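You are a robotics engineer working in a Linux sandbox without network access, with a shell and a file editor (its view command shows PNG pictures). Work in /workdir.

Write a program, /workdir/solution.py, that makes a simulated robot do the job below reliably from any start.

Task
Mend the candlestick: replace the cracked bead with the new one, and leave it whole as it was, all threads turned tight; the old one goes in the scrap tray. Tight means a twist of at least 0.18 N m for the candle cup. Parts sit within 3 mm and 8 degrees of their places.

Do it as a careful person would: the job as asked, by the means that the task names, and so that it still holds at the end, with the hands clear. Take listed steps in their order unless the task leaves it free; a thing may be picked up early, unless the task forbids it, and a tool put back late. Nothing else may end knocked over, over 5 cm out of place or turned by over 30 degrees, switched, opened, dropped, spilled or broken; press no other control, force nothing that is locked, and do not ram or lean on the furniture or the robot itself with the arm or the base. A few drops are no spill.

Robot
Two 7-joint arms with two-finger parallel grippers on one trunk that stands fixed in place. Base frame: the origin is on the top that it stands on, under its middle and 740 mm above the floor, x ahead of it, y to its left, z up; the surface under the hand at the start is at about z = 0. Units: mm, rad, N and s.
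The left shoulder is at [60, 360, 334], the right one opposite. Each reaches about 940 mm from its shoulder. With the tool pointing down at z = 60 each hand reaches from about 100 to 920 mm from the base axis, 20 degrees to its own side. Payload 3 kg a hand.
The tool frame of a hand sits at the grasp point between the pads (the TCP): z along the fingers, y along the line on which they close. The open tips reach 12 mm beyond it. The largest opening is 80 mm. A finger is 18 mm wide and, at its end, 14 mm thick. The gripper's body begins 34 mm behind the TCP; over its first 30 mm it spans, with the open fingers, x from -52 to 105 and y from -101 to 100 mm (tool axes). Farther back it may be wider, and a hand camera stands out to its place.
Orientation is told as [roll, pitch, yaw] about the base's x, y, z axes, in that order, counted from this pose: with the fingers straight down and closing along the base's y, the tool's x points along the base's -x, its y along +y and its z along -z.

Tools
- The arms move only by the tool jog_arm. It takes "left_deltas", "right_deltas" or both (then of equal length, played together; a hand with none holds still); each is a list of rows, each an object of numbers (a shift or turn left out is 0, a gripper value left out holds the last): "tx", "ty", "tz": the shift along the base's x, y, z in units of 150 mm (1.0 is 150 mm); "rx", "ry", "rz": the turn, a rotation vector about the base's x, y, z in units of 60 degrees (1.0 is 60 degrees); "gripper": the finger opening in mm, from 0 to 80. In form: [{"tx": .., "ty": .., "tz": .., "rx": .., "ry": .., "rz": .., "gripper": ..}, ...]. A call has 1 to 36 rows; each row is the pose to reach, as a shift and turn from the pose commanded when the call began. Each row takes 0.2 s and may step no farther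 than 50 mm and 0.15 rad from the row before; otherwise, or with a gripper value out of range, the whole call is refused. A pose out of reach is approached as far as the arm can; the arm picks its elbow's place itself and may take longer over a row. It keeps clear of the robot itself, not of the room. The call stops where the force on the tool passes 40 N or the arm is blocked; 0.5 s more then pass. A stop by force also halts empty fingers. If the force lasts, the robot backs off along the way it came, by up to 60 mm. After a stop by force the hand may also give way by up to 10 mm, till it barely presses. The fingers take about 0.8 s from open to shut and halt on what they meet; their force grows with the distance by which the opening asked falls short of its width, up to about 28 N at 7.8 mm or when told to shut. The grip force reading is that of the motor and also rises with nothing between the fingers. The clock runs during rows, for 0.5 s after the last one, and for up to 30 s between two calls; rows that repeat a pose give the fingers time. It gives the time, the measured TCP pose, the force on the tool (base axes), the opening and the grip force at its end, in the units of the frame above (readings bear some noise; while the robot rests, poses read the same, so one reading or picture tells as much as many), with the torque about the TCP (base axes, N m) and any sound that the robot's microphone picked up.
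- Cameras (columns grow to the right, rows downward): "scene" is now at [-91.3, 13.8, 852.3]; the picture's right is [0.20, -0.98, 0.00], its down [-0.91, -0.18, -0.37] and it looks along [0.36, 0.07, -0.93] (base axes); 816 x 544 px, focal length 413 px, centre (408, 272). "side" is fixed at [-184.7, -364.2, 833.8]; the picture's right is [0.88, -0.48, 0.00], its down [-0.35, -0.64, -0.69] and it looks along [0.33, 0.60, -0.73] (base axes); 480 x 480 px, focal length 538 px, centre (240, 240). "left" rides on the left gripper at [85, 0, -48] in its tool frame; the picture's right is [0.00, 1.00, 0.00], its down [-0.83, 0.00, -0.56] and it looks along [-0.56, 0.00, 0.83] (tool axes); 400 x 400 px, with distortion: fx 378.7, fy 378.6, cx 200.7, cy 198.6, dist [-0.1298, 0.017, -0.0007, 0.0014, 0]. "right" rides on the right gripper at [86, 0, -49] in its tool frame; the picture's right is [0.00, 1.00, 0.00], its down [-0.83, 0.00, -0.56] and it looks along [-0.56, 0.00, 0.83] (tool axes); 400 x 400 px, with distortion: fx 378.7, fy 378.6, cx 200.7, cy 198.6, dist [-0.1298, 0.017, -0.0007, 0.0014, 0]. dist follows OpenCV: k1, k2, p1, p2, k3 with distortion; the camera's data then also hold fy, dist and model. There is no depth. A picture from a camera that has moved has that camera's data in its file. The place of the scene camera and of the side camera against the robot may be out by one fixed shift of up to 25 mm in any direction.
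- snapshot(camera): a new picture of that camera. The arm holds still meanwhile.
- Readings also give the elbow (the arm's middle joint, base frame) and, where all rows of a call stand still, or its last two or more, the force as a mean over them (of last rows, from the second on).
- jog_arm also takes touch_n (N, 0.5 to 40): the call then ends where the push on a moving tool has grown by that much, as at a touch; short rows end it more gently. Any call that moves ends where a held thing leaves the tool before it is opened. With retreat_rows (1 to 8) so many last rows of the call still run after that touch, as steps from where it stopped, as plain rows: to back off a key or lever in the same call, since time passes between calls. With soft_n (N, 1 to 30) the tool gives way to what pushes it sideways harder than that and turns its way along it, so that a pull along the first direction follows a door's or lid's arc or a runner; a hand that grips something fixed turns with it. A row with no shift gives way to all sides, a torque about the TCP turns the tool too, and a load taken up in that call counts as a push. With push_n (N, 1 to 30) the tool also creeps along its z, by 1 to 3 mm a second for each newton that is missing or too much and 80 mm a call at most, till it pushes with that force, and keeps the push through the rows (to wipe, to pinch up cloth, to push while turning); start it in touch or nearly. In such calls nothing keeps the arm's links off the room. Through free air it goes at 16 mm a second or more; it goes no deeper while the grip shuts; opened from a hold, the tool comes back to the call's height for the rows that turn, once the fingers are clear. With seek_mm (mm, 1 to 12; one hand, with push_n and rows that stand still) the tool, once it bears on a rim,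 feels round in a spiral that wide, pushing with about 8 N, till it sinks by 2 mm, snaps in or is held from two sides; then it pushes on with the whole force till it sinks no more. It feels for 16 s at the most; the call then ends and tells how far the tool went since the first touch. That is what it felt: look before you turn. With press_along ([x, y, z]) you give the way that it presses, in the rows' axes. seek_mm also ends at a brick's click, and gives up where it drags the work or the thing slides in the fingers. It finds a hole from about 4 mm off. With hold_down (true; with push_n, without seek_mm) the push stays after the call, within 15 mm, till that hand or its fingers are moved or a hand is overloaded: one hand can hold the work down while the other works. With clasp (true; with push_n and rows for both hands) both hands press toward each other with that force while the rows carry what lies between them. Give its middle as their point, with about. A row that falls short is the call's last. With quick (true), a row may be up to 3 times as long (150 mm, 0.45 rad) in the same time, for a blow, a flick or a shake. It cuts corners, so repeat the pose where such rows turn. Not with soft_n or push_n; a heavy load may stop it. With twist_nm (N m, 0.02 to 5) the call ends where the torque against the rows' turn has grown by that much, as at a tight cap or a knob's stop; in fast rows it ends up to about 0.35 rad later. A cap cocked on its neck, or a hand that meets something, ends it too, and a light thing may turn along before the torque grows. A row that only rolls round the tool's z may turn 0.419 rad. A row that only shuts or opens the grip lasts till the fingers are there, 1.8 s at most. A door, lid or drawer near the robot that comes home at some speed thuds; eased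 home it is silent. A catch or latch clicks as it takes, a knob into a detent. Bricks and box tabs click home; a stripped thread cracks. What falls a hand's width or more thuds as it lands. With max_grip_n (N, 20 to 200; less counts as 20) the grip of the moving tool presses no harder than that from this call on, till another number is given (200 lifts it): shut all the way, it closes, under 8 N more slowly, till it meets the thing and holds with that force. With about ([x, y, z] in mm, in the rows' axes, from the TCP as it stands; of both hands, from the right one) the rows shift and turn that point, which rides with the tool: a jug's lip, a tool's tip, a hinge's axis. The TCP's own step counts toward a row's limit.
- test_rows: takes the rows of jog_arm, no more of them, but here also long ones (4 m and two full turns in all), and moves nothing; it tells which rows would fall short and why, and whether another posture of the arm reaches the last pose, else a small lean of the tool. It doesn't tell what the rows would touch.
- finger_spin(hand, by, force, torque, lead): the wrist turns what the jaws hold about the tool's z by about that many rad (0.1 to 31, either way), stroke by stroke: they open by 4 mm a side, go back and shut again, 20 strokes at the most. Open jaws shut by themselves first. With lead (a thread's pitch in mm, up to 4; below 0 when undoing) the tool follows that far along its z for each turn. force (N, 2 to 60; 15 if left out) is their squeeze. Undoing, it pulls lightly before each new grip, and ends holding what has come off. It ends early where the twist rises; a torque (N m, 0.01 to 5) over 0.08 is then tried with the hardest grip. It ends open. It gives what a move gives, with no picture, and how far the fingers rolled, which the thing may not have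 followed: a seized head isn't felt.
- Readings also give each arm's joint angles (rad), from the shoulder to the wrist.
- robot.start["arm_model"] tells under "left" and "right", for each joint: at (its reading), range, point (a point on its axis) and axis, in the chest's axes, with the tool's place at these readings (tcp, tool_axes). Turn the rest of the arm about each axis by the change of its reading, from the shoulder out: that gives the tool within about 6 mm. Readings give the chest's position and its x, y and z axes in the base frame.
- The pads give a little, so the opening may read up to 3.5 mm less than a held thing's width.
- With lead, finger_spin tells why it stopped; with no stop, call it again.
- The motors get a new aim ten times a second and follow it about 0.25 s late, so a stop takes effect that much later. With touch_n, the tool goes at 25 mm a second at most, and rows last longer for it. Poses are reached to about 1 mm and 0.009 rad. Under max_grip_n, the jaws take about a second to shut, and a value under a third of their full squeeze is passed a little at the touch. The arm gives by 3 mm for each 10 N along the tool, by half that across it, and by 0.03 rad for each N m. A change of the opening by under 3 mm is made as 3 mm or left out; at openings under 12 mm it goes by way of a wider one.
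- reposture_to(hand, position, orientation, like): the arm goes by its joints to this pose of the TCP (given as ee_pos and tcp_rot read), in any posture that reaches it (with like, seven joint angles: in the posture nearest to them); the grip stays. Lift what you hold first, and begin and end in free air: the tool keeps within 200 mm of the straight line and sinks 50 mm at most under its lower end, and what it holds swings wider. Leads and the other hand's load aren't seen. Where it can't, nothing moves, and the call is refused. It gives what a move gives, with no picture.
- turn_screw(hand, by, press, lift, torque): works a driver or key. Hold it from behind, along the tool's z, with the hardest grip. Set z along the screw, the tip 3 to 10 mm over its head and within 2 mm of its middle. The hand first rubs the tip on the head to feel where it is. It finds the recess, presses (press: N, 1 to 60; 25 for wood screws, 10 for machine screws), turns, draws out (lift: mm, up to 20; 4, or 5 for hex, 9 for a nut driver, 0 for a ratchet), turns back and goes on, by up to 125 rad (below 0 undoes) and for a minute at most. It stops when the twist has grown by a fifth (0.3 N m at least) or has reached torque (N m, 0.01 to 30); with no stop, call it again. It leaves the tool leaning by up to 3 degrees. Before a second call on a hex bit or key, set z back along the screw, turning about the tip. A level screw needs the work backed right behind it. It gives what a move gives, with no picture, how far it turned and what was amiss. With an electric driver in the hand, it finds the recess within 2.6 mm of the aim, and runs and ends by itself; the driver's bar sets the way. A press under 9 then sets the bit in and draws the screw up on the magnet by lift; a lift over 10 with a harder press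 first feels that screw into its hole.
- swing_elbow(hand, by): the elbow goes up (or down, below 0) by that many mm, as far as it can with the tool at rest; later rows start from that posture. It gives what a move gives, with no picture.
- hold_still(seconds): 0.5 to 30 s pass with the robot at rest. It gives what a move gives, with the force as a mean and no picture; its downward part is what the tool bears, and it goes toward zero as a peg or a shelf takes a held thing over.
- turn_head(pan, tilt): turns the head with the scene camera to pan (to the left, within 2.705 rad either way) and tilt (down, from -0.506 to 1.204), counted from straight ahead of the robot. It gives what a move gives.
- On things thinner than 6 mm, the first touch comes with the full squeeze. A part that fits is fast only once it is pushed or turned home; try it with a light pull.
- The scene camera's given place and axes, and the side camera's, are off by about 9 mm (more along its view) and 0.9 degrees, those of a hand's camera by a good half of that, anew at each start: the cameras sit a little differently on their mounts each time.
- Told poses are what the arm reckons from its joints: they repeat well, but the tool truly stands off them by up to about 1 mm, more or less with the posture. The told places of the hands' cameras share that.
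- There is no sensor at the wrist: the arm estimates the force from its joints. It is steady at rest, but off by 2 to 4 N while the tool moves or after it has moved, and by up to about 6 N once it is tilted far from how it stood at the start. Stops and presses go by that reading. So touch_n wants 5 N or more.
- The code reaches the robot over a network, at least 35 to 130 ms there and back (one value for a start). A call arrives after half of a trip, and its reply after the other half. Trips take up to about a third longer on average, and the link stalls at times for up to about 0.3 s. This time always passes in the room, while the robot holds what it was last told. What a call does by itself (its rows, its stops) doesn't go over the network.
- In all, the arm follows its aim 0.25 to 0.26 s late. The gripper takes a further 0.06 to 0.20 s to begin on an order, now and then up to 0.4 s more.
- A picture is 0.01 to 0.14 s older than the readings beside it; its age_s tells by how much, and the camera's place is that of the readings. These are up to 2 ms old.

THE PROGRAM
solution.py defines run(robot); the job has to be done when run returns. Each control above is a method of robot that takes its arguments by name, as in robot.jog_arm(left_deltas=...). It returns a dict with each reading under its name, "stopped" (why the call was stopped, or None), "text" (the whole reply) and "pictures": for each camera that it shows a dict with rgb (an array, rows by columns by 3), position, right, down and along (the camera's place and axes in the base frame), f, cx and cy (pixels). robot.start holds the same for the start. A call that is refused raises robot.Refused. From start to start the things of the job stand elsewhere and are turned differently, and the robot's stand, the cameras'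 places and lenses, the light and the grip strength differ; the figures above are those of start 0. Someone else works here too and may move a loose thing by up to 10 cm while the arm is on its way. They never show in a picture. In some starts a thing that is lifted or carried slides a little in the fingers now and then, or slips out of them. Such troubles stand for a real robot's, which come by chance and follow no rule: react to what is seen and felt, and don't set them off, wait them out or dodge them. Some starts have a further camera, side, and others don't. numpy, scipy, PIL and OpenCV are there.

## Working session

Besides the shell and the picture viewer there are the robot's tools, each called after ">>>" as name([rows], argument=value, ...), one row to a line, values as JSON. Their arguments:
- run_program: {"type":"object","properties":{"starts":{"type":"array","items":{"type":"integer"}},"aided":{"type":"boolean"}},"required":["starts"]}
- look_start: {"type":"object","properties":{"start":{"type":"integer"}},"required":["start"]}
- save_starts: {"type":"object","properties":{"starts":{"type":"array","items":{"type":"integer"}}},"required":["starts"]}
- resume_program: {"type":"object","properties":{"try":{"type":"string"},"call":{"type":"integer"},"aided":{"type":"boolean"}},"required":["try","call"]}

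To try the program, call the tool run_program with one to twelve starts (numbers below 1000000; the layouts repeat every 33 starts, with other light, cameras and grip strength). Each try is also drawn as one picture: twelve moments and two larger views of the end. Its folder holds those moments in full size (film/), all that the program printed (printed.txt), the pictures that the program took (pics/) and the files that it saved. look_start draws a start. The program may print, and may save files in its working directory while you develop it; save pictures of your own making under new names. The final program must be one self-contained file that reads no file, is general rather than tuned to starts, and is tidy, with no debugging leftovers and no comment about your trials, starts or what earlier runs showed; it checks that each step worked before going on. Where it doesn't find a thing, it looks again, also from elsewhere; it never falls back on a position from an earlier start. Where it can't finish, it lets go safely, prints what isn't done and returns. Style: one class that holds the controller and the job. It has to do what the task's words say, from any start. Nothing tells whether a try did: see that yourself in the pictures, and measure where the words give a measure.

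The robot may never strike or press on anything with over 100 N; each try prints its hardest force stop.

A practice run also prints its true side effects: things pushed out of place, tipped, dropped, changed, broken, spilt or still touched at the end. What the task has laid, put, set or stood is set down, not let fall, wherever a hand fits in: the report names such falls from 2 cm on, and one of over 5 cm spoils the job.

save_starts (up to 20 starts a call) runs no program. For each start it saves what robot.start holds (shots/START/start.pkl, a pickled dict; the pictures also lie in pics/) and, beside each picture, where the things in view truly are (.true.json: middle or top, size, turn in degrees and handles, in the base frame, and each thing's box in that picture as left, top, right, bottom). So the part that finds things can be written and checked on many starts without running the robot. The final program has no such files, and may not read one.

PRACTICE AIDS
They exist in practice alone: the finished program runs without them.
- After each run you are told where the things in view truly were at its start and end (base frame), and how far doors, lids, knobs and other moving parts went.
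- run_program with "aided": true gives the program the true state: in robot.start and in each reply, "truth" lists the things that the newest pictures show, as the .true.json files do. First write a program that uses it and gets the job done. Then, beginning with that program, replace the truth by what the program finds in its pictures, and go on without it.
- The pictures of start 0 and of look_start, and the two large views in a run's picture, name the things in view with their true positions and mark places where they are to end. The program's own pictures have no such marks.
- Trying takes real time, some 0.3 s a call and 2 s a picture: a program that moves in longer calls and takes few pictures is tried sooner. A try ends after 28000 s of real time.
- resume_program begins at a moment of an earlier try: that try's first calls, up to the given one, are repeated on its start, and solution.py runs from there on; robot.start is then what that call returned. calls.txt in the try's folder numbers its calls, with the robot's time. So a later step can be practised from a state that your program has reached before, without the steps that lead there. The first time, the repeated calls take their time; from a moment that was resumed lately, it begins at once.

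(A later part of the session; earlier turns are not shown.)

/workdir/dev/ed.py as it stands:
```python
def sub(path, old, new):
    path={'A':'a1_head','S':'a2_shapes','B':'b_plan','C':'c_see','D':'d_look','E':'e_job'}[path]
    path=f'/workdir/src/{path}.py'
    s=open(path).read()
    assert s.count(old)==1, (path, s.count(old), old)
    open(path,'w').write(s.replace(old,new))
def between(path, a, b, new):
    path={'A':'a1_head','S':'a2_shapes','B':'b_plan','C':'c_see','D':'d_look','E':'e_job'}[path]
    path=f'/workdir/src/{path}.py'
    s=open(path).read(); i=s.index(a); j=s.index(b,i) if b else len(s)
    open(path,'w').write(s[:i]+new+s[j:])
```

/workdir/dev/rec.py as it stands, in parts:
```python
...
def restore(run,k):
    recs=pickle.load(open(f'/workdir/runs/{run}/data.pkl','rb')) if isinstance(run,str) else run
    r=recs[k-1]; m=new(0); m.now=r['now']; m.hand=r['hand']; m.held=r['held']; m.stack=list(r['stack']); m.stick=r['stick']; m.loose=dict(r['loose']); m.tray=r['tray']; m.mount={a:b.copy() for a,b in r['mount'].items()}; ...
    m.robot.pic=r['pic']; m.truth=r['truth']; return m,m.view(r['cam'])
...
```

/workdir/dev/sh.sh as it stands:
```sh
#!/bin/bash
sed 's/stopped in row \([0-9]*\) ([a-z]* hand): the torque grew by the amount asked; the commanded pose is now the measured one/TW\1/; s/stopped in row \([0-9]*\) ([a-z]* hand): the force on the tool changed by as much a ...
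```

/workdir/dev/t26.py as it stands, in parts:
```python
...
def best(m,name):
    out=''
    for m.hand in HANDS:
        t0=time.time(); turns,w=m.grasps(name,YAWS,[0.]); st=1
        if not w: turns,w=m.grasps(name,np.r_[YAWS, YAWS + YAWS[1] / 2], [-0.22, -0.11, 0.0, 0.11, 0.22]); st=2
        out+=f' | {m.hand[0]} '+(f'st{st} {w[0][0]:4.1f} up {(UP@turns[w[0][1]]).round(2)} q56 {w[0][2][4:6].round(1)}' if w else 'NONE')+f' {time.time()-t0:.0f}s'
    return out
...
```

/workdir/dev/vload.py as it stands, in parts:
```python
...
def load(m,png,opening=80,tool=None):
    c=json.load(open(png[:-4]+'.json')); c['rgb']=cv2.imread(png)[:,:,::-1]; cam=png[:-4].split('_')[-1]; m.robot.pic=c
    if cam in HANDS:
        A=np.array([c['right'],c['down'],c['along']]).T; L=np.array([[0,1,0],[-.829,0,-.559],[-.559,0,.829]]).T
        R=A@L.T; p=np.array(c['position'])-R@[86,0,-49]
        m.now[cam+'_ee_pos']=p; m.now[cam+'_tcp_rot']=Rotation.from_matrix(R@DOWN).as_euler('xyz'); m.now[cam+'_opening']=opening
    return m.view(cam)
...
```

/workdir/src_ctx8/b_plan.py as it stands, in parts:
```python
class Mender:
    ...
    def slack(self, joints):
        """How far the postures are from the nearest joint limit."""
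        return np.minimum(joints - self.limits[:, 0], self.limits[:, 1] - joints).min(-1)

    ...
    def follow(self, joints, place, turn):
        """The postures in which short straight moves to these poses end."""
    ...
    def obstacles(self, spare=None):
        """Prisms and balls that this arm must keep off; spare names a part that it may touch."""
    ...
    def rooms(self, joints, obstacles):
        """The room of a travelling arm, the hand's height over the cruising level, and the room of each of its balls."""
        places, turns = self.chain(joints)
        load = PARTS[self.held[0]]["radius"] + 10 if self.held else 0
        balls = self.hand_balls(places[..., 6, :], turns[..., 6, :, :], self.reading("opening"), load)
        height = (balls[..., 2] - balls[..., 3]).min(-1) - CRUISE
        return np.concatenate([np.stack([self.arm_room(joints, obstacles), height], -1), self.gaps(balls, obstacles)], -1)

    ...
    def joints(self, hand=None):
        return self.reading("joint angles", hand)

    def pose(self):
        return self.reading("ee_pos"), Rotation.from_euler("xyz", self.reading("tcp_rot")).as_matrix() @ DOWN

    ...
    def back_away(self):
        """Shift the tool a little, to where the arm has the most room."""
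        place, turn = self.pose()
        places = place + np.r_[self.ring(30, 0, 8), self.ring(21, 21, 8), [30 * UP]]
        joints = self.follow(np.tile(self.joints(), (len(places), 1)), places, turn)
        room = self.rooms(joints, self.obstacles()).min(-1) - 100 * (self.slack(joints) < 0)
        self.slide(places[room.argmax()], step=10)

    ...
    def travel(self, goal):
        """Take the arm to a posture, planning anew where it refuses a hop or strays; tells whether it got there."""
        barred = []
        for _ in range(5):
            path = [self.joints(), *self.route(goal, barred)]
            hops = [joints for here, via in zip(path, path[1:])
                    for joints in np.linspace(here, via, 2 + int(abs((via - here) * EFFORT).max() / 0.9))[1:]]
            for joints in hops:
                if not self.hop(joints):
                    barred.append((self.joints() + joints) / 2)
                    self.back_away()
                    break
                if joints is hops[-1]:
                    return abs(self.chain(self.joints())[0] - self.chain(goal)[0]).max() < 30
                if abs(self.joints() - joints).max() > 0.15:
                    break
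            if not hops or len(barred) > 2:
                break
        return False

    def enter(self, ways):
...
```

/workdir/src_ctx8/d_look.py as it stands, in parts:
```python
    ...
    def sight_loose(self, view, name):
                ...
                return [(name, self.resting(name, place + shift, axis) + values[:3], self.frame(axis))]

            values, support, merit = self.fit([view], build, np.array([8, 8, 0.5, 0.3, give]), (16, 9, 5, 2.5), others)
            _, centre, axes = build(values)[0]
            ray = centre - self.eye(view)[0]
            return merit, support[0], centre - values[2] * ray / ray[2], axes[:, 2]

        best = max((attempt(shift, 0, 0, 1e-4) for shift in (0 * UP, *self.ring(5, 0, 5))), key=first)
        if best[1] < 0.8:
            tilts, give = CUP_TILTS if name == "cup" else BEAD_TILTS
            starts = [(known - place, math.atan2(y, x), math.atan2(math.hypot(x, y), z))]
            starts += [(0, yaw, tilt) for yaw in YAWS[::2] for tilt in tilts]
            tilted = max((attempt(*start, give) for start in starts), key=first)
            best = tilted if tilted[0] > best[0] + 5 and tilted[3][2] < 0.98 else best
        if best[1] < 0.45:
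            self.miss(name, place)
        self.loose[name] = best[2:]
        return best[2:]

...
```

>>> run_program(starts=[35,39,45,47,48,52,55,64], aided=true)

```text
start 35: the program ran to its end; ended at 745 s after 437 calls; force stops 0; side effects: none; picture: runs/035_start35/film.png
truly, at the start (base frame, mm): candlestick foot middle [53.0, -144.0, 81.0], turned -59.0 degrees; large bead middle [53.0, -144.0, 51.0], turned -59.0 degrees; bead middle [268.0, -89.0, 18.0], turned -3.0 degrees; flat bead middle [53.0, -144.0, 117.0], turned -59.0 degrees; small bead middle [53.0, -144.0, 140.0], turned -59.0 degrees; candle cup middle [53.0, -144.0, 173.0], turned -59.0 degrees; cracked bead middle [53.0, -144.0, 90.0], turned -59.0 degrees; scrap tray top [230.0, -318.0, 4.0], turned -62.0 degrees; candlestick leaflet middle [427.0, -97.0, 133.0], turned -92.0 degrees; scrap tray middle [230.0, -318.0, 12.0], turned -62.0 degrees
truly, at the end (base frame, mm): candlestick foot middle [48.0, -148.0, 81.0], turned -66.0 degrees; large bead middle [48.0, -148.0, 51.0], turned -66.0 degrees; bead middle [48.0, -148.0, 90.0], turned -116.0 degrees; flat bead middle [48.0, -148.0, 117.0], turned -65.0 degrees; small bead middle [48.0, -148.0, 140.0], turned -66.0 degrees; candle cup middle [48.0, -148.0, 173.0], turned -48.0 degrees; cracked bead middle [235.0, -313.0, 22.0], turned -28.0 degrees; scrap tray top [230.0, -318.0, 4.0], turned -62.0 degrees; scrap tray middle [230.0, -318.0, 12.0], turned -62.0 degrees
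1 Traceback plan {'cup': 'tip', 'small': 'tip'}
2 Trouble: injected drop.
1 The candlestick is mended.

start 39: the program ran to its end; ended at 728 s after 451 calls; force stops 0; side effects: none; picture: runs/035_start39/film.png
truly, at the start (base frame, mm): candlestick foot middle [177.0, 141.0, 81.0], turned -165.0 degrees; large bead middle [177.0, 141.0, 51.0], turned -165.0 degrees; bead middle [18.0, 92.0, 18.0], turned 170.0 degrees; flat bead middle [177.0, 141.0, 117.0], turned -165.0 degrees; small bead middle [177.0, 141.0, 140.0], turned -165.0 degrees; candle cup middle [177.0, 141.0, 173.0], turned -165.0 degrees; cracked bead middle [177.0, 141.0, 90.0], turned -165.0 degrees; scrap tray top [139.0, -86.0, 4.0], turned -5.0 degrees; candlestick leaflet middle [404.0, 216.0, 133.0], turned -99.0 degrees
truly, at the end (base frame, mm): candlestick foot middle [174.0, 155.0, 81.0], turned -176.0 degrees; large bead middle [174.0, 155.0, 51.0], turned -176.0 degrees; bead middle [174.0, 155.0, 90.0], turned 166.0 degrees; flat bead middle [175.0, 155.0, 117.0], turned -26.0 degrees; small bead middle [175.0, 155.0, 140.0], turned 67.0 degrees; candle cup middle [174.0, 155.0, 173.0], turned -86.0 degrees; cracked bead middle [138.0, -85.0, 22.0], turned 68.0 degrees; scrap tray top [139.0, -86.0, 4.0], turned -5.0 degrees; candlestick leaflet middle [404.0, 216.0, 133.0], turned -99.0 degrees
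1 Traceback plan {'cup': 'tip', 'flat': 'tip'}
2 Trouble: injected drop.
1 The candlestick is mended.

start 45: the program ran to its end; ended at 776 s after 458 calls; force stops 0; side effects: none; picture: runs/035_start45/film.png
truly, at the start (base frame, mm): candlestick foot middle [169.0, 142.0, 81.0], turned -45.0 degrees; large bead middle [169.0, 142.0, 51.0], turned -45.0 degrees; bead middle [153.0, 13.0, 18.0], turned -72.0 degrees; flat bead middle [169.0, 142.0, 117.0], turned -45.0 degrees; small bead middle [169.0, 142.0, 140.0], turned -45.0 degrees; candle cup middle [169.0, 142.0, 173.0], turned -45.0 degrees; cracked bead middle [169.0, 142.0, 90.0], turned -45.0 degrees; scrap tray top [71.0, -157.0, 4.0], turned -74.0 degrees; candlestick leaflet middle [439.0, 68.0, 133.0], turned -84.0 degrees
truly, at the end (base frame, mm): candlestick foot middle [170.0, 147.0, 81.0], turned -58.0 degrees; large bead middle [170.0, 147.0, 51.0], turned -58.0 degrees; bead middle [171.0, 147.0, 90.0], turned -117.0 degrees; flat bead middle [171.0, 147.0, 117.0], turned -72.0 degrees; small bead middle [171.0, 147.0, 140.0], turned -133.0 degrees; candle cup middle [170.0, 147.0, 173.0], turned 77.0 degrees; cracked bead middle [69.0, -157.0, 22.0], turned 30.0 degrees; scrap tray top [71.0, -157.0, 4.0], turned -74.0 degrees
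1 Traceback plan {'cup': 'tip', 'small': 'crowd'}
1 Trouble: injected drop.
17 Trouble: the right arm has no clear way there.
1 Trouble: the left arm has no clear way there.
1 The candlestick is mended.

start 47: the program ran to its end; ended at 608 s after 381 calls; force stops 0; side effects: none; picture: runs/035_start47/film.png
truly, at the start (base frame, mm): candlestick foot middle [238.0, -16.0, 81.0], turned -75.0 degrees; large bead middle [238.0, -16.0, 51.0], turned -75.0 degrees; bead middle [111.0, 109.0, 18.0], turned -142.0 degrees; flat bead middle [238.0, -16.0, 117.0], turned -75.0 degrees; small bead middle [238.0, -16.0, 140.0], turned -75.0 degrees; candle cup middle [238.0, -16.0, 173.0], turned -75.0 degrees; cracked bead middle [238.0, -16.0, 90.0], turned -75.0 degrees; scrap tray top [74.0, -141.0, 4.0], turned 104.0 degrees; candlestick leaflet middle [474.0, -90.0, 133.0], turned -83.0 degrees
truly, at the end (base frame, mm): candlestick foot middle [240.0, -12.0, 81.0], turned -84.0 degrees; large bead middle [241.0, -12.0, 51.0], turned -84.0 degrees; bead middle [241.0, -13.0, 90.0], turned -108.0 degrees; flat bead middle [241.0, -13.0, 117.0], turned -70.0 degrees; small bead middle [241.0, -12.0, 140.0], turned -112.0 degrees; candle cup middle [240.0, -12.0, 173.0], turned 102.0 degrees; cracked bead middle [73.0, -141.0, 22.0], turned -162.0 degrees; scrap tray top [74.0, -141.0, 4.0], turned 104.0 degrees
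1 Traceback plan {'cup': 'tip', 'small': 'crowd'}
1 Trouble: injected drop.
1 The candlestick is mended.

start 48: the program ran to its end; ended at 661 s after 408 calls; force stops 0; side effects: none; picture: runs/035_start48/film.png
truly, at the start (base frame, mm): candlestick foot middle [240.0, -79.0, 81.0], turned 134.0 degrees; large bead middle [240.0, -79.0, 51.0], turned 134.0 degrees; bead middle [109.0, 39.0, 18.0], turned -77.0 degrees; flat bead middle [240.0, -79.0, 117.0], turned 134.0 degrees; small bead middle [240.0, -79.0, 140.0], turned 134.0 degrees; candle cup middle [240.0, -79.0, 173.0], turned 134.0 degrees; cracked bead middle [240.0, -79.0, 90.0], turned 134.0 degrees; scrap tray top [85.0, 163.0, 4.0], turned 119.0 degrees
truly, at the end (base frame, mm): candlestick foot middle [242.0, -83.0, 81.0], turned 124.0 degrees; large bead middle [241.0, -83.0, 51.0], turned 124.0 degrees; bead middle [241.0, -82.0, 90.0], turned -88.0 degrees; flat bead middle [241.0, -83.0, 117.0], turned 125.0 degrees; small bead middle [241.0, -83.0, 140.0], turned 140.0 degrees; candle cup middle [242.0, -83.0, 173.0], turned -78.0 degrees; cracked bead middle [82.0, 161.0, 22.0], turned 105.0 degrees; scrap tray top [85.0, 163.0, 4.0], turned 119.0 degrees
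1 Traceback plan {'cup': 'tip', 'small': 'crowd'}
1 Trouble: injected drop.
1 The candlestick is mended.

start 52: the program ran to its end; ended at 735 s after 457 calls; force stops 0; side effects: none; picture: runs/035_start52/film.png
truly, at the start (base frame, mm): candlestick foot middle [138.0, 25.0, 81.0], turned 70.0 degrees; large bead middle [138.0, 25.0, 51.0], turned 70.0 degrees; bead middle [39.0, -87.0, 18.0], turned -162.0 degrees; flat bead middle [138.0, 25.0, 117.0], turned 70.0 degrees; small bead middle [138.0, 25.0, 140.0], turned 70.0 degrees; candle cup middle [138.0, 25.0, 173.0], turned 70.0 degrees; cracked bead middle [138.0, 25.0, 90.0], turned 70.0 degrees; scrap tray top [70.0, 202.0, 4.0], turned -169.0 degrees
truly, at the end (base frame, mm): candlestick foot middle [135.0, 36.0, 81.0], turned 44.0 degrees; large bead middle [135.0, 36.0, 51.0], turned 44.0 degrees; bead middle [135.0, 36.0, 90.0], turned -146.0 degrees; flat bead middle [135.0, 36.0, 117.0], turned 110.0 degrees; small bead middle [135.0, 36.0, 140.0], turned 146.0 degrees; candle cup middle [135.0, 36.0, 173.0], turned -60.0 degrees; cracked bead middle [72.0, 200.0, 22.0], turned 50.0 degrees; scrap tray top [70.0, 202.0, 4.0], turned -169.0 degrees
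1 Traceback plan {'cup': 'tip', 'small': 'tip'}
2 Trouble: injected drop.
1 Trouble: the left arm has no clear way there.
1 Trouble: the scrap tray isn't where it was.
1 The candlestick is mended.

start 55: the program ran to its end; ended at 863 s after 513 calls; force stops 0; side effects: none; picture: runs/035_start55/film.png
truly, at the start (base frame, mm): candlestick foot middle [204.0, 142.0, 81.0], turned -123.0 degrees; large bead middle [204.0, 142.0, 51.0], turned -123.0 degrees; bead middle [231.0, -48.0, 18.0], turned 5.0 degrees; flat bead middle [204.0, 142.0, 117.0], turned -123.0 degrees; small bead middle [204.0, 142.0, 140.0], turned -123.0 degrees; candle cup middle [204.0, 142.0, 173.0], turned -123.0 degrees; cracked bead middle [204.0, 142.0, 90.0], turned -123.0 degrees; scrap tray top [225.0, -161.0, 4.0], turned -111.0 degrees; candlestick leaflet middle [482.0, 95.0, 133.0], turned -80.0 degrees
truly, at the end (base frame, mm): candlestick foot middle [203.0, 149.0, 81.0], turned -126.0 degrees; large bead middle [203.0, 149.0, 51.0], turned -126.0 degrees; bead middle [203.0, 149.0, 90.0], turned -75.0 degrees; flat bead middle [203.0, 149.0, 117.0], turned 158.0 degrees; small bead middle [203.0, 149.0, 140.0], turned -142.0 degrees; candle cup middle [203.0, 149.0, 173.0], turned -100.0 degrees; cracked bead middle [224.0, -159.0, 22.0], turned -91.0 degrees; scrap tray top [225.0, -161.0, 4.0], turned -111.0 degrees
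1 Traceback plan {'cup': 'tip', 'small': 'tip'}
2 Trouble: injected drop.
4 Trouble: the small bead didn't find the rod.
1 The candlestick is mended.

start 64: the program ran to its end; ended at 580 s after 352 calls; force stops 0; side effects: none; picture: runs/035_start64/film.png
truly, at the start (base frame, mm): candlestick foot middle [79.0, 165.0, 81.0], turned -83.0 degrees; large bead middle [79.0, 165.0, 51.0], turned -83.0 degrees; bead middle [210.0, 39.0, 18.0], turned 114.0 degrees; flat bead middle [79.0, 165.0, 117.0], turned -83.0 degrees; small bead middle [79.0, 165.0, 140.0], turned -83.0 degrees; candle cup middle [79.0, 165.0, 173.0], turned -83.0 degrees; cracked bead middle [79.0, 165.0, 90.0], turned -83.0 degrees; scrap tray top [176.0, -115.0, 4.0], turned 58.0 degrees; candlestick leaflet middle [437.0, 3.0, 133.0], turned -85.0 degrees
truly, at the end (base frame, mm): candlestick foot middle [79.0, 168.0, 81.0], turned -90.0 degrees; large bead middle [79.0, 168.0, 51.0], turned -90.0 degrees; bead middle [80.0, 168.0, 90.0], turned 134.0 degrees; flat bead middle [79.0, 168.0, 117.0], turned -90.0 degrees; small bead middle [80.0, 168.0, 140.0], turned -105.0 degrees; candle cup middle [79.0, 168.0, 173.0], turned 66.0 degrees; cracked bead middle [175.0, -115.0, 22.0], turned -96.0 degrees; scrap tray top [176.0, -115.0, 4.0], turned 58.0 degrees
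1 Traceback plan {'cup': 'tip', 'flat': 'crowd'}
1 Trouble: injected drop.
1 The candlestick is mended.
```

```bash
cd /workdir && dev/sh.sh 035_start45 200 | grep -v -E "^(fit|picture|\[[0-9]+\] picture|route)" | awk '/DROP|crowd|Trouble/{c=1} c' | grep -v push_n | head -90
```

```text
Traceback plan {'cup': 'tip','small': 'crowd'}
[0] t=0 cpu=0 survey () right
[0] t=0 cpu=0 stand_by () right
entered row 0 q [-0.03,-0.36,-0.47,2.35,0.01,1.78,-0.01] p [327.6,-496.2,349.1] t=6
[3] t=6 cpu=1 stand_by () left
entered row 0 q [-0.02,-0.37,-0.47,2.35,0.0,1.78,-0.0] p [327.3,495.8,349.1] t=8
locate leaflet ([460.42,68.37,0.0],-1.47,0.88) true 
locate stick ([188.8,141.9,0.0],0.00,0.89) true [169,142,81] y-45 t0
locate tray ([91.3,-157.75,0.0],1.85,0.90) true [71,-157,4] y-74 tNone
locate new ([173.44,12.37,18.0],0.00,0.97) true [153,13,18] y-72 t0
handicap right 3.79
handicap left 53.76
[6] t=9 cpu=3 stand_by () left
entered row 0 q [1.03,-0.21,-1.65,2.24,-0.0,2.08,0.02] p [285.3,517.6,310.9] t=14
[8] t=14 cpu=3 calibrate () right
entered row 7 q [1.08,-0.12,0.19,2.39,0.03,0.87,-0.58] p [200.1,97.7,265.9] t=19
locate stick ([171.66,142.48,0.0],0.00,0.84) true [169,142,81] y-45 t0
entered row 15 q [1.1,0.07,0.23,2.21,-0.02,0.87,-2.58] p [190.3,160.7,252.1] t=23
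entered row 1 q [0.96,0.3,0.18,1.92,0.41,1.35,0.71] p [214.7,154.0,241.2] t=29
entered row 23 q [1.81,0.03,-0.47,2.3,0.02,0.81,1.59] p [174.1,142.2,235.4] t=32
locate leaflet ([440.41,68.58,0.0],-1.48,0.89) true 
locate new ([153.41,12.63,18.0],0.00,0.97) true [153,13,18] y-72 t0
locate tray ([71.3,-157.58,0.0],1.84,0.91) true [71,-157,12] y-74 t0
mount [3.3206,-7.5791,9.9917,0.0074,0.0006,0.0154] stick [168.77,142.14,0.0] true [169,142,81] y-45 t0 tray (71.30,-157.58,1.84) [71,-157,12] y-74 t0 new ([153.41,12.63,18.0],[0.0,0.0,1.0]) [153,13,18
[20] t=32 cpu=8 unscrew () right
entered row 0 q [1.8,0.02,-0.44,2.3,0.02,0.82,1.34] p [169.2,142.6,238.7] t=38
stick [169.27,142.2,0.0] top [168.83,142.05,174.03] true [169,142,81] y-45 t0 [169,142,173] y-45 t0
[25] {'touch_n': 10} p[168.5,142.0,180.1] yaw 0.00 F[0.2,-1.5,0.7] M[0.19,0.08,0.12] op 46.1  None 
seized (cup,[-0.34,-0.0,6.17],[0.0,0.0,-1.0]) op 29.5 grip 30.6 true [169,142,173] y-45 t0 foot [169,142,81] y-45 t0
[29] t=52 cpu=8 unscrew () right
entered row 4 q [1.64,0.02,-0.28,2.3,0.01,0.82,0.3] p [169.3,142.3,238.8] t=53
stick [169.17,142.3,0.0] top [168.93,141.79,174.35] true [169,143,81] y-44 t0 [169,143,173] y7 t0
[34] {'touch_n': 10} p[169.1,141.9,180.5] yaw 1.04 F[-0.6,-0.7,1.1] M[0.11,0.1,0.03] op 44.6  None 
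seized (cup,[0.15,-0.0,6.15],[0.0,0.0,-1.0]) op 29.9 grip 30.8 true [169,142,173] y7 t0 foot [169,142,81] y-44 t0
[38] t=65 cpu=9 unscrew () right
entered row 4 q [1.2,0.02,0.16,2.3,-0.0,0.81,0.31] p [169.3,142.5,238.9] t=71
stick [169.15,142.66,0.0] top [168.94,142.14,174.76] true [169,143,81] y-44 t0 [169,143,173] y-173 t0
[44] {'touch_n': 10} p[169.4,142.3,180.2] yaw 1.05 F[-0.8,-0.5,0.3] M[0.11,-0.01,0.04] op 46.8  None 
seized (cup,[0.37,-0.0,5.64],[-0.0,0.0,-1.0]) op 29.9 grip 29.1 true [169,142,174] y-173 t0 foot [169,143,81] y-44 t0
[48] t=84 cpu=9 unscrew () right
entered row 5 q [0.86,0.02,0.5,2.3,-0.01,0.82,0.06] p [169.0,142.1,239.2] t=89
stick [168.99,142.63,0.0] top [168.89,142.01,175.43] true [169,143,81] y-44 t0 [169,143,174] y6 t0
[54] {'touch_n': 10} p[169.2,141.9,180.8] yaw 1.31 F[-1.3,-1.6,2.0] M[0.2,-0.08,0.0] op 46.8  None 
seized (cup,[-0.03,-0.0,5.47],[-0.0,0.0,-1.0]) op 29.5 grip 29.9 true [169,143,174] y6 t0 foot [169,143,81] y-44 t0
[58] t=102 cpu=10 unscrew () right
entered row 5 q [0.53,0.03,0.83,2.31,-0.04,0.81,0.08] p [169.4,142.2,238.7] t=108
stick [169.3,142.45,0.0] top [169.18,141.86,175.85] true [169,143,81] y-44 t0 [169,143,174] y-174 t0
[64] {'touch_n': 10} p[168.7,141.3,181.8] yaw 1.31 F[0.3,-1.3,0.6] M[0.15,0.15,0.04] op 46.4  None 
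seized (cup,[0.11,-0.0,6.05],[-0.0,-0.0,-1.0]) op 29.5 grip 29.7 true [169,142,175] y-174 t0 foot [169,143,81] y-44 t0
[68] t=122 cpu=10 unscrew () right
entered row 7 q [0.21,0.06,1.15,2.3,-0.07,0.82,-0.43] p [169.0,142.7,238.7] t=127
stick [169.0,142.56,0.0] top [169.13,142.0,176.32] true [169,143,81] y-44 t0 [169,143,175] y7 t0
[74] {'touch_n': 10} p[169.1,142.2,182.1] yaw 1.83 F[-0.2,-0.8,0.3] M[0.04,0.01,0.12] op 46.4  None 
seized (cup,[0.16,0.0,5.78],[-0.0,0.0,-1.0]) op 29.5 grip 29.7 true [169,143,175] y7 t0 foot [169,143,81] y-44 t0
[78] t=139 cpu=11 unscrew () right
entered row 6 q [0.33,0.04,1.03,2.3,-0.05,0.82,-0.18] p [169.3,142.7,239.4] t=146
stick [169.14,142.72,0.0] top [169.13,142.12,176.81] true [169,143,81] y-44 t0 [169,143,175] y-173 t0
[85] {'touch_n': 10} p[168.5,142.7,182.4] yaw 1.57 F[-0.2,0.3,1.5] M[0.01,0.04,0.07] op 44.6  None 
seized (cup,[0.58,-0.0,5.59],[0.0,0.0,-1.0]) op 29.5 grip 30.3 true [169,143,176] y-173 t0 foot [169,143,81] y-44 t0
[89] t=158 cpu=11 unscrew () right
entered row 6 q [0.34,0.04,1.02,2.3,-0.05,0.82,-0.18] p [169.2,142.7,238.5] t=165
stick [168.92,142.71,0.0] top [168.54,142.12,177.1] true [169,143,81] y-44 t0 [169,143,176] y7 t0
[96] {'touch_n': 10} p[168.0,142.2,182.7] yaw 1.57 F[-1.4,0.6,-0.1] M[-0.05,-0.01,0.07] op 46.4  None 
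seized (cup,[0.08,-0.0,5.5],[0.0,0.0,-1.0]) op 29.5 grip 30.2 true [169,143,176] y7 t0 foot [169,143,81] y-44 t0
[98] t=175 cpu=12 lifts_stick () right
[102] t=179 cpu=12 park () right
entered row 48 q [0.55,0.37,0.53,2.39,-0.42,0.47,1.43] p [270.5,89.9,85.5] t=189
held True (cup,[-0.55,-0.49,5.03],[0.0,-0.0,-1.0]) world [271.02,89.39,80.46] tilt 0.2 true [271,90,79] y-83 t0
[109] {'touch_n': 10} p[273.5,90.4,32.5] yaw 0.00 F[-1.4,-3.6,2.4] M[0.1,-0.2,-0.33] op 29.5  None 
DROP cup [273.5  90.4  32.5]
Trouble: injected drop.
[114] t=201 cpu=14 search (cup) right
Trouble: the right arm has no clear way there.
[114] t=201 cpu=28 stand_by () right
Trouble: the right arm has no clear way there.
[114] t=201 cpu=35 stand_by () right
Trouble: the right arm has no clear way there.
[114] t=201 cpu=43 stand_by () right
Trouble: the right arm has no clear way there.
[114] t=201 cpu=50 stand_by () right
Trouble: the right arm has no clear way there.
[114] t=201 cpu=57 stand_by () right
Trouble: the right arm has no clear way there.
[114] t=201 cpu=63 stand_by () right
Trouble: the right arm has no clear way there.
[114] t=201 cpu=71 stand_by () right
Trouble: the right arm has no clear way there.
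[114] t=201 cpu=78 stand_by () right
Trouble: the right arm has no clear way there.
[114] t=201 cpu=86 stand_by () right
```

```bash
cd /workdir && dev/sh.sh 035_start55 230 | grep -v -E "^(picture|\[[0-9]+\] picture|route)" | grep -B22 -A6 "didn't find" | head -110
```

```text
fit [0.16,-0.12,-0.0,0.0,-0.0,0.0,0.0,0.28,0.26] support [1.0,0.0,0.0,1.0,0.34]
stick [204.55,144.66,0.0] top [204.83,144.92,117.5] true [206,145,81] y-119 t0 [206,145,118] y166 t0
[231] t=393 cpu=28 pick (small) right
entered row 226 q [0.63,0.28,0.42,2.62,1.18,0.64,0.46] p [184.3,8.9,61.9] t=396
locate small ([148.96,29.83,13.0],0.00,0.89) true [151,30,16] y-129 t47
loose small ([149.9,29.76,16.45],[-0.61,0.37,0.7]) true [151,30,16] y-129 t47
[234] t=396 cpu=33 pick (small) right
entered row 114 q [0.91,0.18,0.44,2.7,1.23,0.23,0.94] p [164.4,14.5,73.8] t=404
locate small ([151.75,27.84,13.0],0.00,0.98) true [151,30,16] y-129 t47
loose small ([151.32,28.96,13.0],[-0.0,-0.0,1.0]) true [151,30,16] y-129 t47
[237] t=404 cpu=34 pick (small) right
entered row 106 q [0.69,0.28,0.36,2.61,1.18,0.66,0.46] p [185.6,9.1,62.2] t=407
locate small ([149.38,29.44,13.0],0.00,0.88) true [151,30,16] y-129 t47
loose small ([149.82,29.78,13.0],[-0.0,-0.0,1.0]) true [151,30,16] y-129 t47
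[243] {'touch_n': 10} p[150.6,29.2,16.7] yaw -0.52 F[-1.1,0.1,-0.7] M[0.13,-0.04,-0.24] op 50.2  None 
seized (small,[-1.54,-0.0,3.15],[0.65,-0.0,-0.76]) op 32.1 grip 31.2 true [151,30,17] y-128 t47 foot [206,145,81] y-119 t0
[245] t=416 cpu=35 thread () right
entered row 22 q [0.57,0.2,0.49,2.3,0.85,0.86,0.95] p [233.2,128.3,188.5] t=421
held True (small,[-2.8,0.09,2.26],[0.65,-0.0,-0.76]) world [233.84,128.04,184.97] tilt 0.1 true [233,128,189] y-129 t47
fit [-0.14,-0.15,0.0,0.0,0.0,-0.0,-0.0,0.31,0.28] support [1.0,0.0,0.0,1.0,0.53]
stick [204.41,144.51,0.0] top [204.72,144.78,117.5] true [206,145,81] y-119 t0 [206,145,118] y166 t0
[252] {'touch_n': 12} p[204.0,145.0,176.8] yaw -0.53 F[-1.0,0.6,-0.6] M[0.09,-0.15,-0.16] op 32.1 [0.614,0.23,0.527,2.306,0.881,0.792,0.965] TOUCH8
Trouble: the small bead didn't find the rod.
[253] t=428 cpu=37 thread () right
entered row 2 q [0.86,0.54,0.3,1.72,0.25,1.49,0.55] p [232.1,159.6,188.8] t=431
held True (small,[-0.67,0.55,-0.06],[0.65,-0.0,-0.76]) world [232.31,160.35,188.41] tilt 0.2 true [232,159,189] y-69 t47
fit [0.5,-0.08,0.0,0.0,-0.0,0.0,0.0,0.01,0.74] support [1.0,0.0,0.0,1.0,0.66]
stick [204.91,144.42,0.0] top [204.93,145.16,117.5] true [206,145,81] y-119 t0 [206,145,118] y166 t0
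[259] {'touch_n': 12} p[205.4,143.6,176.3] yaw 0.52 F[-2.2,2.0,0.3] M[-0.12,-0.34,0.12] op 32.1 [0.866,0.482,0.314,1.847,0.272,1.417,0.548] TOUCH5
Trouble: the small bead didn't find the rod.
[260] t=437 cpu=38 thread () right
entered row 3 q [1.36,0.6,-0.23,1.59,0.34,1.65,0.24] p [227.7,165.8,185.5] t=441
held True (small,[-0.82,0.93,-0.01],[0.65,-0.0,-0.76]) world [227.49,166.9,184.98] tilt 0.3 true [228,166,187] y-54 t46
fit [0.05,0.16,0.0,-0.0,-0.0,-0.0,0.0,-0.14,0.69] support [1.0,0.0,0.0,1.0,0.53]
stick [204.97,144.58,0.0] top [204.83,145.27,117.5] true [206,145,81] y-119 t0 [206,145,118] y166 t0
[267] {'touch_n': 12} p[206.4,145.0,176.0] yaw 0.78 F[-1.7,2.0,-0.1] M[-0.35,-0.38,0.09] op 32.1 [1.381,0.529,-0.22,1.735,0.339,1.573,0.248] TOUCH6
Trouble: the small bead didn't find the rod.
[268] t=447 cpu=40 thread () right
entered row 23 q [1.13,0.27,-0.09,2.15,0.8,1.11,0.78] p [234.8,135.3,185.8] t=451
held True (small,[0.04,0.08,-0.03],[0.65,-0.0,-0.76]) world [234.81,135.38,185.85] tilt 0.1 true [235,135,187] y-114 t44
fit [-0.58,-0.07,-0.0,-0.0,-0.0,0.0,0.0,0.31,0.43] support [1.0,0.0,0.0,1.0,0.59]
stick [204.39,144.51,0.0] top [204.7,144.94,117.5] true [206,145,81] y-119 t0 [206,145,118] y166 t0
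[275] {'touch_n': 12} p[204.0,144.5,175.5] yaw -0.26 F[-2.1,0.6,-1.0] M[0.33,-0.22,-0.1] op 32.1 [1.154,0.269,-0.051,2.182,0.831,1.051,0.799] TOUCH6
Trouble: the small bead didn't find the rod.
[276] t=457 cpu=42 thread () right
entered row 23 q [0.01,0.52,1.08,2.2,0.29,0.89,1.13] p [235.3,135.4,185.3] t=463
held True (small,[-0.11,0.31,-0.11],[0.65,-0.0,-0.76]) world [235.53,135.66,185.31] tilt 0.1 true [235,136,187] y-116 t44
fit [0.37,0.2,-0.0,-0.0,-0.0,0.0,-0.0,0.31,0.35] support [1.0,0.0,0.0,1.0,0.59]
stick [204.76,144.71,0.0] top [205.07,145.06,117.5] true [206,145,81] y-119 t0 [206,145,118] y166 t0
[280] t=463 cpu=43 park () right
```

```bash
cd /workdir && for s in 52 39; do dev/sh.sh 035_start$s 400 | grep -E "push_n|^stick|Trouble" | sed -E 's/.*(\{[^}]*\}).* yaw ([-0-9.]*) F(\[[^]]*\]) M(\[[^]]*\]).*foot (.*) cup (.*)/\1 F\3 M\4 foot \5 cup \6/; s/^stick.*true (\[[^]]*\] y[-0-9]*).*/S \1/' | cut -c1-150 | uniq | awk '/^S/{printf "%s; ",$0; next}{print}' | tail -32; done
```

```text
S [138,25,81] y70; {'push_n': 13.145999999999999} F[-0.5,6.1,12.2] M[0.16,-0.02,-0.07] foot [137,25,81] y70 t0 cup [137,24,173] y122 t0
S [137,25,81] y70; {'push_n': 12.936} F[-3.0,1.9,12.0] M[0.24,-0.23,-0.02] foot [137,24,81] y71 t0 cup [137,24,174] y-59 t0
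S [137,24,81] y71; {'push_n': 13.02} F[0.1,6.2,14.2] M[0.22,0.15,-0.03] foot [137,24,81] y71 t0 cup [137,24,174] y121 t0
S [137,24,81] y71; {'push_n': 13.272} F[-1.4,6.0,12.4] M[-0.01,0.09,-0.05] foot [137,24,81] y71 t0 cup [137,24,175] y-59 t0
S [137,24,81] y71; {'push_n': 13.104} F[-2.3,3.8,13.0] M[0.04,0.05,0.02] foot [137,24,81] y71 t0 cup [137,24,175] y121 t0
S [137,24,81] y71; {'push_n': 12.936} F[-3.8,5.3,15.3] M[-0.12,0.01,0.07] foot [136,23,81] y72 t0 cup [137,23,175] y-59 t0
S [136,23,81] y72; {'push_n': 12.936} F[-0.7,3.0,12.6] M[0.3,0.03,-0.02] foot [136,23,81] y72 t0 cup [137,23,176] y120 t0
S [136,23,81] y72; {'push_n': 12.936} F[-2.9,4.9,10.8] M[-0.05,0.0,0.09] foot [136,23,81] y72 t0 cup [136,22,176] y-59 t0
Trouble: injected drop.
S [136,23,81] y72; Trouble: injected drop.
S [136,24,81] y73; Trouble: the left arm has no clear way there.
Trouble: the scrap tray isn't where it was.
S [136,23,81] y73; S [136,24,81] y73; S [135,23,81] y73; {'push_n': 13.062} F[-3.5,-3.2,12.3] M[-0.32,0.02,-0.11] foot [135,23,81] y73 t0 cup [135,23,175] y-178 t0
S [135,23,81] y73; {'push_n': 13.145999999999999} F[-1.9,-4.8,12.5] M[-0.21,0.17,-0.04] foot [135,24,81] y72 t0 cup [135,24,175] y2 t0
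S [135,23,81] y72; {'push_n': 12.978} F[-2.0,-0.9,11.0] M[-0.59,0.12,0.05] foot [135,24,81] y72 t0 cup [135,24,174] y-178 t0
S [135,24,81] y72; {'push_n': 13.145999999999999} F[-2.6,0.5,11.0] M[-0.32,-0.03,0.01] foot [135,26,81] y69 t0 cup [135,26,174] y2 t0
S [135,26,81] y69; {'push_n': 13.187999999999999} F[-4.0,-0.3,12.9] M[-0.41,0.09,0.03] foot [135,27,81] y68 t0 cup [135,27,174] y-178 t0
S [135,27,81] y68; {'push_n': 13.356} F[-3.7,-0.9,10.8] M[-0.22,-0.31,-0.08] foot [134,28,81] y66 t0 cup [134,29,173] y2 t0
S [134,28,81] y66; {'push_n': 13.104} F[-4.3,-0.8,12.4] M[-0.2,0.01,-0.11] foot [134,30,81] y63 t0 cup [134,30,173] y-23 t0
S [134,30,81] y63; {'push_n': 12.893999999999998} F[-0.6,-1.4,12.9] M[-0.23,0.0,0.04] foot [134,31,81] y59 t0 cup [134,31,173] y-42 t0
S [134,31,81] y59; {'push_n': 13.062} F[-0.1,1.6,13.1] M[-0.28,-0.08,0.26] foot [135,33,81] y51 t0 cup [135,33,173] y-53 t0
S [135,33,81] y51; {'push_n': 13.02} F[1.2,2.4,11.3] M[-0.28,0.02,0.19] foot [135,36,81] y44 t0 cup [135,36,173] y-60 t0
S [135,36,81] y44; S [177,141,81] y-165; {'push_n': 14.0} F[4.9,-2.1,13.1] M[-0.14,0.24,-0.01] foot [179,143,81] y-162 t0 cup [179,143,173] y-114 t0
S [179,143,81] y-162; {'push_n': 14.0} F[2.6,3.4,16.8] M[-0.28,0.1,-0.07] foot [179,145,81] y-159 t0 cup [179,145,174] y66 t0
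S [179,145,81] y-159; {'push_n': 14.0} F[0.7,-1.1,14.5] M[-0.1,0.14,-0.01] foot [179,145,81] y-159 t0 cup [179,145,174] y-114 t0
S [179,145,81] y-159; {'push_n': 14.0} F[3.8,-4.6,14.2] M[0.02,-0.09,0.05] foot [179,146,81] y-158 t0 cup [179,146,175] y66 t0
S [179,145,81] y-158; {'push_n': 14.0} F[4.0,-1.0,16.3] M[-0.15,0.03,0.04] foot [179,146,81] y-158 t0 cup [179,146,175] y-114 t0
S [179,146,81] y-158; {'push_n': 14.0} F[2.8,-1.4,10.9] M[-0.06,0.0,-0.12] foot [179,146,81] y-158 t0 cup [179,146,175] y65 t0
S [179,146,81] y-158; {'push_n': 14.0} F[1.7,-2.8,15.3] M[0.11,-0.01,0.01] foot [179,146,81] y-158 t0 cup [179,146,176] y-115 t0
S [179,146,81] y-158; {'push_n': 14.0} F[2.3,-1.1,11.9] M[-0.08,0.26,-0.05] foot [179,146,81] y-158 t0 cup [178,146,176] y65 t0
Trouble: injected drop.
S [179,146,81] y-158; Trouble: injected drop.
S [179,146,81] y-158; S [179,144,81] y-158; S [179,145,81] y-158; {'push_n': 14.0} F[-1.5,-5.2,12.6] M[-0.42,-0.02,-0.01] foot [178,145,81] y-158 t0 cup [179,145,175] y151 t0
S [178,145,81] y-158; {'push_n': 14.0} F[-0.3,-6.5,13.1] M[-0.08,0.29,0.0] foot [178,146,81] y-159 t0 cup [178,146,175] y-28 t0
S [178,145,81] y-159; {'push_n': 14.0} F[1.5,-6.8,12.2] M[-0.03,0.27,0.02] foot [179,146,81] y-158 t0 cup [179,146,174] y152 t0
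S [178,146,81] y-158; {'push_n': 14.0} F[-3.2,-6.4,13.5] M[-0.06,0.12,0.03] foot [179,146,81] y-158 t0 cup [179,147,174] y-28 t0
S [179,146,81] y-159; {'push_n': 14.0} F[-1.2,-5.1,13.7] M[-0.27,-0.04,-0.06] foot [179,146,81] y-159 t0 cup [179,146,173] y152 t0
S [179,146,81] y-159; {'push_n': 14.0} F[-1.4,-5.3,12.7] M[-0.28,0.14,0.07] foot [178,147,81] y-159 t0 cup [178,147,173] y-28 t0
S [178,146,81] y-159; {'push_n': 14.0} F[-0.9,1.0,10.4] M[0.1,0.0,0.23] foot [178,149,81] y-165 t0 cup [178,149,173] y-53 t0
S [178,149,81] y-165; {'push_n': 14.0} F[-0.7,-0.8,13.9] M[-0.15,0.13,0.34] foot [176,152,81] y-172 t0 cup [176,152,173] y-78 t0
S [176,152,81] y-172; {'push_n': 14.0} F[3.0,0.8,14.8] M[0.09,0.0,0.41] foot [175,154,81] y-176 t0 cup [175,154,173] y-86 t0
S [174,155,81] y-176; 
```

```bash
cd /workdir && dev/sh.sh 035_start45 200 | grep -v -E "^(fit|picture|\[[0-9]+\] picture)" | awk '/DROP/{c=1} c' | grep -v push_n | sed -n '1,12p;45,110p'; cat dev/rec.py
```

```text
DROP cup [273.5  90.4  32.5]
Trouble: injected drop.
[114] t=201 cpu=14 search (cup) right
route 0
route 0
route 0
route 0
route 0
route 0
Trouble: the right arm has no clear way there.
[114] t=201 cpu=28 stand_by () right
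route 0
Trouble: the right arm has no clear way there.
[114] t=201 cpu=78 stand_by () right
route 0
route 0
route 0
Trouble: the right arm has no clear way there.
[114] t=201 cpu=86 stand_by () right
route 0
route 0
route 0
Trouble: the right arm has no clear way there.
[114] t=201 cpu=93 stand_by () right
route 0
route 0
route 0
Trouble: the right arm has no clear way there.
[114] t=201 cpu=101 stand_by () right
route 0
route 0
route 0
Trouble: the right arm has no clear way there.
[114] t=201 cpu=109 stand_by () right
route 0
route 0
route 0
Trouble: the right arm has no clear way there.
[114] t=201 cpu=116 stand_by () right
route 0
route 0
route 0
Trouble: the right arm has no clear way there.
[114] t=201 cpu=123 stand_by () right
route 0
route 0
route 0
Trouble: the right arm has no clear way there.
[114] t=201 cpu=130 stand_by () right
route 0
route 0
route 0
Trouble: the right arm has no clear way there.
[114] t=201 cpu=137 stand_by () right
route 0
route 0
route 0
Trouble: the right arm has no clear way there.
[114] t=201 cpu=144 stand_by () right
route 5
hop True from [0.39,-0.59,-0.69,2.06,-0.21,2.04,0.71] to [0.88,-0.37,-1.36,2.14,-0.11,2.11,0.36] got [0.85,-0.31,-1.34,2.14,-0.09,2.1,0.31] room 108 10
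entered row 0 q [1.26,-0.17,-1.92,2.22,-0.01,2.17,0.03] p [273.1,-527.0,320.2] t=244
[121] t=244 cpu=147 calibrate () left
route 3
entered row 8 q [1.96,-1.14,-0.87,2.88,-0.8,1.31,-2.44] p [191.1,103.2,266.4] t=251
locate stick ([180.32,136.91,0.0],0.00,0.93) true [169,143,81] y-44 t0
hop True from [1.96,-1.14,-0.87,2.88,-0.8,1.31,-2.44] to [2.19,-1.5,-1.02,2.93,-1.02,1.62,-3.49] got [2.15,-1.45,-1.0,2.94,-0.98,1.56,-3.52] room 92 47
entered row 3 q [2.15,-1.45,-1.0,2.94,-0.98,1.56,-3.52] p [161.5,118.4,252.1] t=254
entered row 19 q [1.59,-0.28,-0.42,2.56,-0.16,1.44,-0.02] p [192.1,93.9,241.0] t=260
hop True from [1.78,-0.73,-0.66,2.7,-0.48,1.52,0.13] to [1.94,-1.16,-0.87,2.83,-0.79,1.6,0.25] got [1.87,-1.09,-0.82,2.84,-0.74,1.54,0.19] room 93 41
hop True from [1.87,-1.09,-0.82,2.84,-0.74,1.54,0.19] to [2.11,-1.6,-1.09,2.96,-1.1,1.68,0.38] got [2.06,-1.5,-1.06,2.97,-1.06,1.59,0.34] room 74 25
entered row 16 q [2.05,-1.5,-1.05,2.98,-1.05,1.58,-0.19] p [179.1,134.8,235.4] t=266
mount [2.8982,3.7086,2.4272,-0.0063,0.02,-0.0197] stick [169.71,143.78,0.0] true [169,143,81] y-44 t0 tray (71.30,-157.58,1.84) [71,-157,12] y-74 t0 new ([153.41,12.63,18.0],[0.0,0.0,1.0]) [153,13,18]
[135] t=266 cpu=152 search (cup) left
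hop True from [2.05,-1.5,-1.05,2.98,-1.05,1.58,-0.19] to [2.12,-1.39,-1.06,2.9,-1.03,1.52,-2.28] got [2.08,-1.33,-1.03,2.91,-0.99,1.46,-2.31] room 88 48
entered row 8 q [2.08,-1.33,-1.03,2.91,-0.99,1.46,-2.31] p [188.5,111.4,243.6] t=275
locate cup ([-141.41,350.41,20.0],0.00,0.14) true [290,89,16] y-90 t84
[138] t=275 cpu=153 stand_by () left
from vload import *
def restore(run,k):
    recs=pickle.load(open(f'/workdir/runs/{run}/data.pkl','rb')) if isinstance(run,str) else run
    r=recs[k-1]; m=new(0); m.now=r['now']; m.hand=r['hand']; m.held=r['held']; m.stack=list(r['stack']); m.stick=r['stick']; m.loose=dict(r['loose']); m.tray=r['tray']; m.mount={a:b.copy() for a,b in r['mount'].items()}; m.cast=dict(r['cast'])
    m.robot.pic=r['pic']; m.truth=r['truth']; return m,m.view(r['cam'])
if __name__=='__main__':
    recs=pickle.load(open(f'/workdir/runs/{sys.argv[1]}/data.pkl','rb')); ims=[]
    for k in sys.argv[2:]:
        m,v=restore(recs,int(k))
        if m.held: print(k,m.sight_held(v),m.held)
        try: m.sight_stick(v) if np.linalg.norm(m.pose()[0][:2]-m.stick[:2])<60 else None
        except RuntimeError as e: print(e)
        im=draw(m,v,m.bodies(),k=1.6); cv2.putText(im,k,(5,20),0,.7,(0,255,255),2); ims.append(cv2.resize(im,(640,640)))
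    sheet(ims,3)
```

```bash
cd /workdir && python3 - <<'E'
import sys; sys.path.insert(0,'dev')
from ed import *
sub('B','''            if not hops or len(barred) > 2:
                break
        return False
''','''            if not hops:
                self.back_away()
            if not hops or len(barred) > 2:
                break
        return False
''')
sub('D','''        if best[1] < 0.8:
''','''        if best[1] < 0.8 or z < 0.98:
''')
sub('D','''best = tilted if tilted[0] > best[0] + 5 and''','''best = tilted if tilted[0] > best[0] + 5 * (z > 0.98) and''')
E
cat dev/vload.py | head -40; cd dev; cat > t38.py <<'E'
from rec import *
recs=pickle.load(open('/workdir/runs/035_start45/data.pkl','rb'))
k=max(i for i,r in enumerate(recs) if r['n']<=114)+1
m,v=restore(recs,k); m.overview=v; m.held=None; m.leaflet=(440.41,68.58,-1.48)
q=m.joints(); p,R=m.pose(); print(q,p)
tilt=Rotation.from_rotvec(R[:,1]*0.85).as_matrix()
if (tilt@R)[2,0]<0: tilt=tilt.T
R2=tilt@R; p2=np.array([273.5,90.4,32.5])-60*R2[:,2]
rv=Rotation.from_matrix(R2@R.T).as_rotvec()
for t in np.linspace(0,1,20): q=m.follow(q,p+(p2-p)*t,Rotation.from_rotvec(rv*t).as_matrix()@R)
print(q.round(2), m.slack(q), m.limits.T); print(m.rooms(q,m.obstacles()).round(0))
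E
python3 t38.py
```

```text
import sys,pickle,time,json,glob; sys.path.insert(0,'/workdir/dev')
import os
SRC=''.join(open(f).read() for f in sorted(glob.glob('/workdir/src/*.py')))
exec(SRC)
class Pic:
    class Refused(Exception): pass
    def __init__(s,n=0): s.start=pickle.load(open(f'/workdir/shots/{n}/start.pkl','rb'))
    def snapshot(s,camera): return {'pictures':{camera:s.pic}}
def new(n=0):
    m=Mender(Pic(n)); m.now=dict(m.now)
    if not hasattr(m,'cast'): m.cast={}; m.mount={c:np.zeros(6) for c in('left','right','scene','side')}
    return m
def load(m,png,opening=80,tool=None):
    c=json.load(open(png[:-4]+'.json')); c['rgb']=cv2.imread(png)[:,:,::-1]; cam=png[:-4].split('_')[-1]; m.robot.pic=c
    if cam in HANDS:
        A=np.array([c['right'],c['down'],c['along']]).T; L=np.array([[0,1,0],[-.829,0,-.559],[-.559,0,.829]]).T
        R=A@L.T; p=np.array(c['position'])-R@[86,0,-49]
        m.now[cam+'_ee_pos']=p; m.now[cam+'_tcp_rot']=Rotation.from_matrix(R@DOWN).as_euler('xyz'); m.now[cam+'_opening']=opening
    return m.view(cam)
def draw(m,view,bodies,others=(),k=2,reach=3):
    im=cv2.resize(np.ascontiguousarray((255*(view['rgb'][:,:,::-1]/255)**.8).astype(np.uint8)),None,fx=k,fy=k,interpolation=cv2.INTER_CUBIC)
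    for i,pts,n,col in m.outlines(view,bodies,others)[0]:
        uv=m.project(view,bodies[i][1]+pts@bodies[i][2].T); off,ok=m.edges(view,uv,n,col,reach)
        for p,nn,o,g in zip(uv,n,off,ok):
            q=((p+.5)*k-.5); e=((p+nn*o*5+.5)*k-.5)
            if g: cv2.line(im,tuple(np.round(q).astype(int)),tuple(np.round(e).astype(int)),(255,255,0),1)
            cv2.circle(im,tuple(np.round(q).astype(int)),1,(0,255,0) if g and abs(o)<1.2 else (0,0,255),-1)
    return im
def sheet(ims,cols,out='/workdir/view/m.png'):
    ims=list(ims)+[ims[0]*0]*(-len(ims)%cols); cv2.imwrite(out,np.vstack([np.hstack(ims[i:i+cols]) for i in range(0,len(ims),cols)]))
[ 0.55   0.374  0.532  2.386 -0.417  0.469  1.428] [270.5  89.9  85.5]
[0.14 0.86 0.77 1.9  0.07 1.16 0.84] 0.8660546391076546 [[-2.86234 -1.72788 -2.86234  0.9     -2.86234 -0.57596 -3.64774]
 [ 2.86234  1.72788  2.86234  3.03687  2.86234  3.12414  2.07694]]
[-76.  16. -10. -12. -15. -17. -20. -20. -20. -25. -28. -32. -36. -37.
 -50. -44. -50.  14.  32.  55.  49.  68.  60.  16.   3.   0.  20.   8.
   3.  25.]
```

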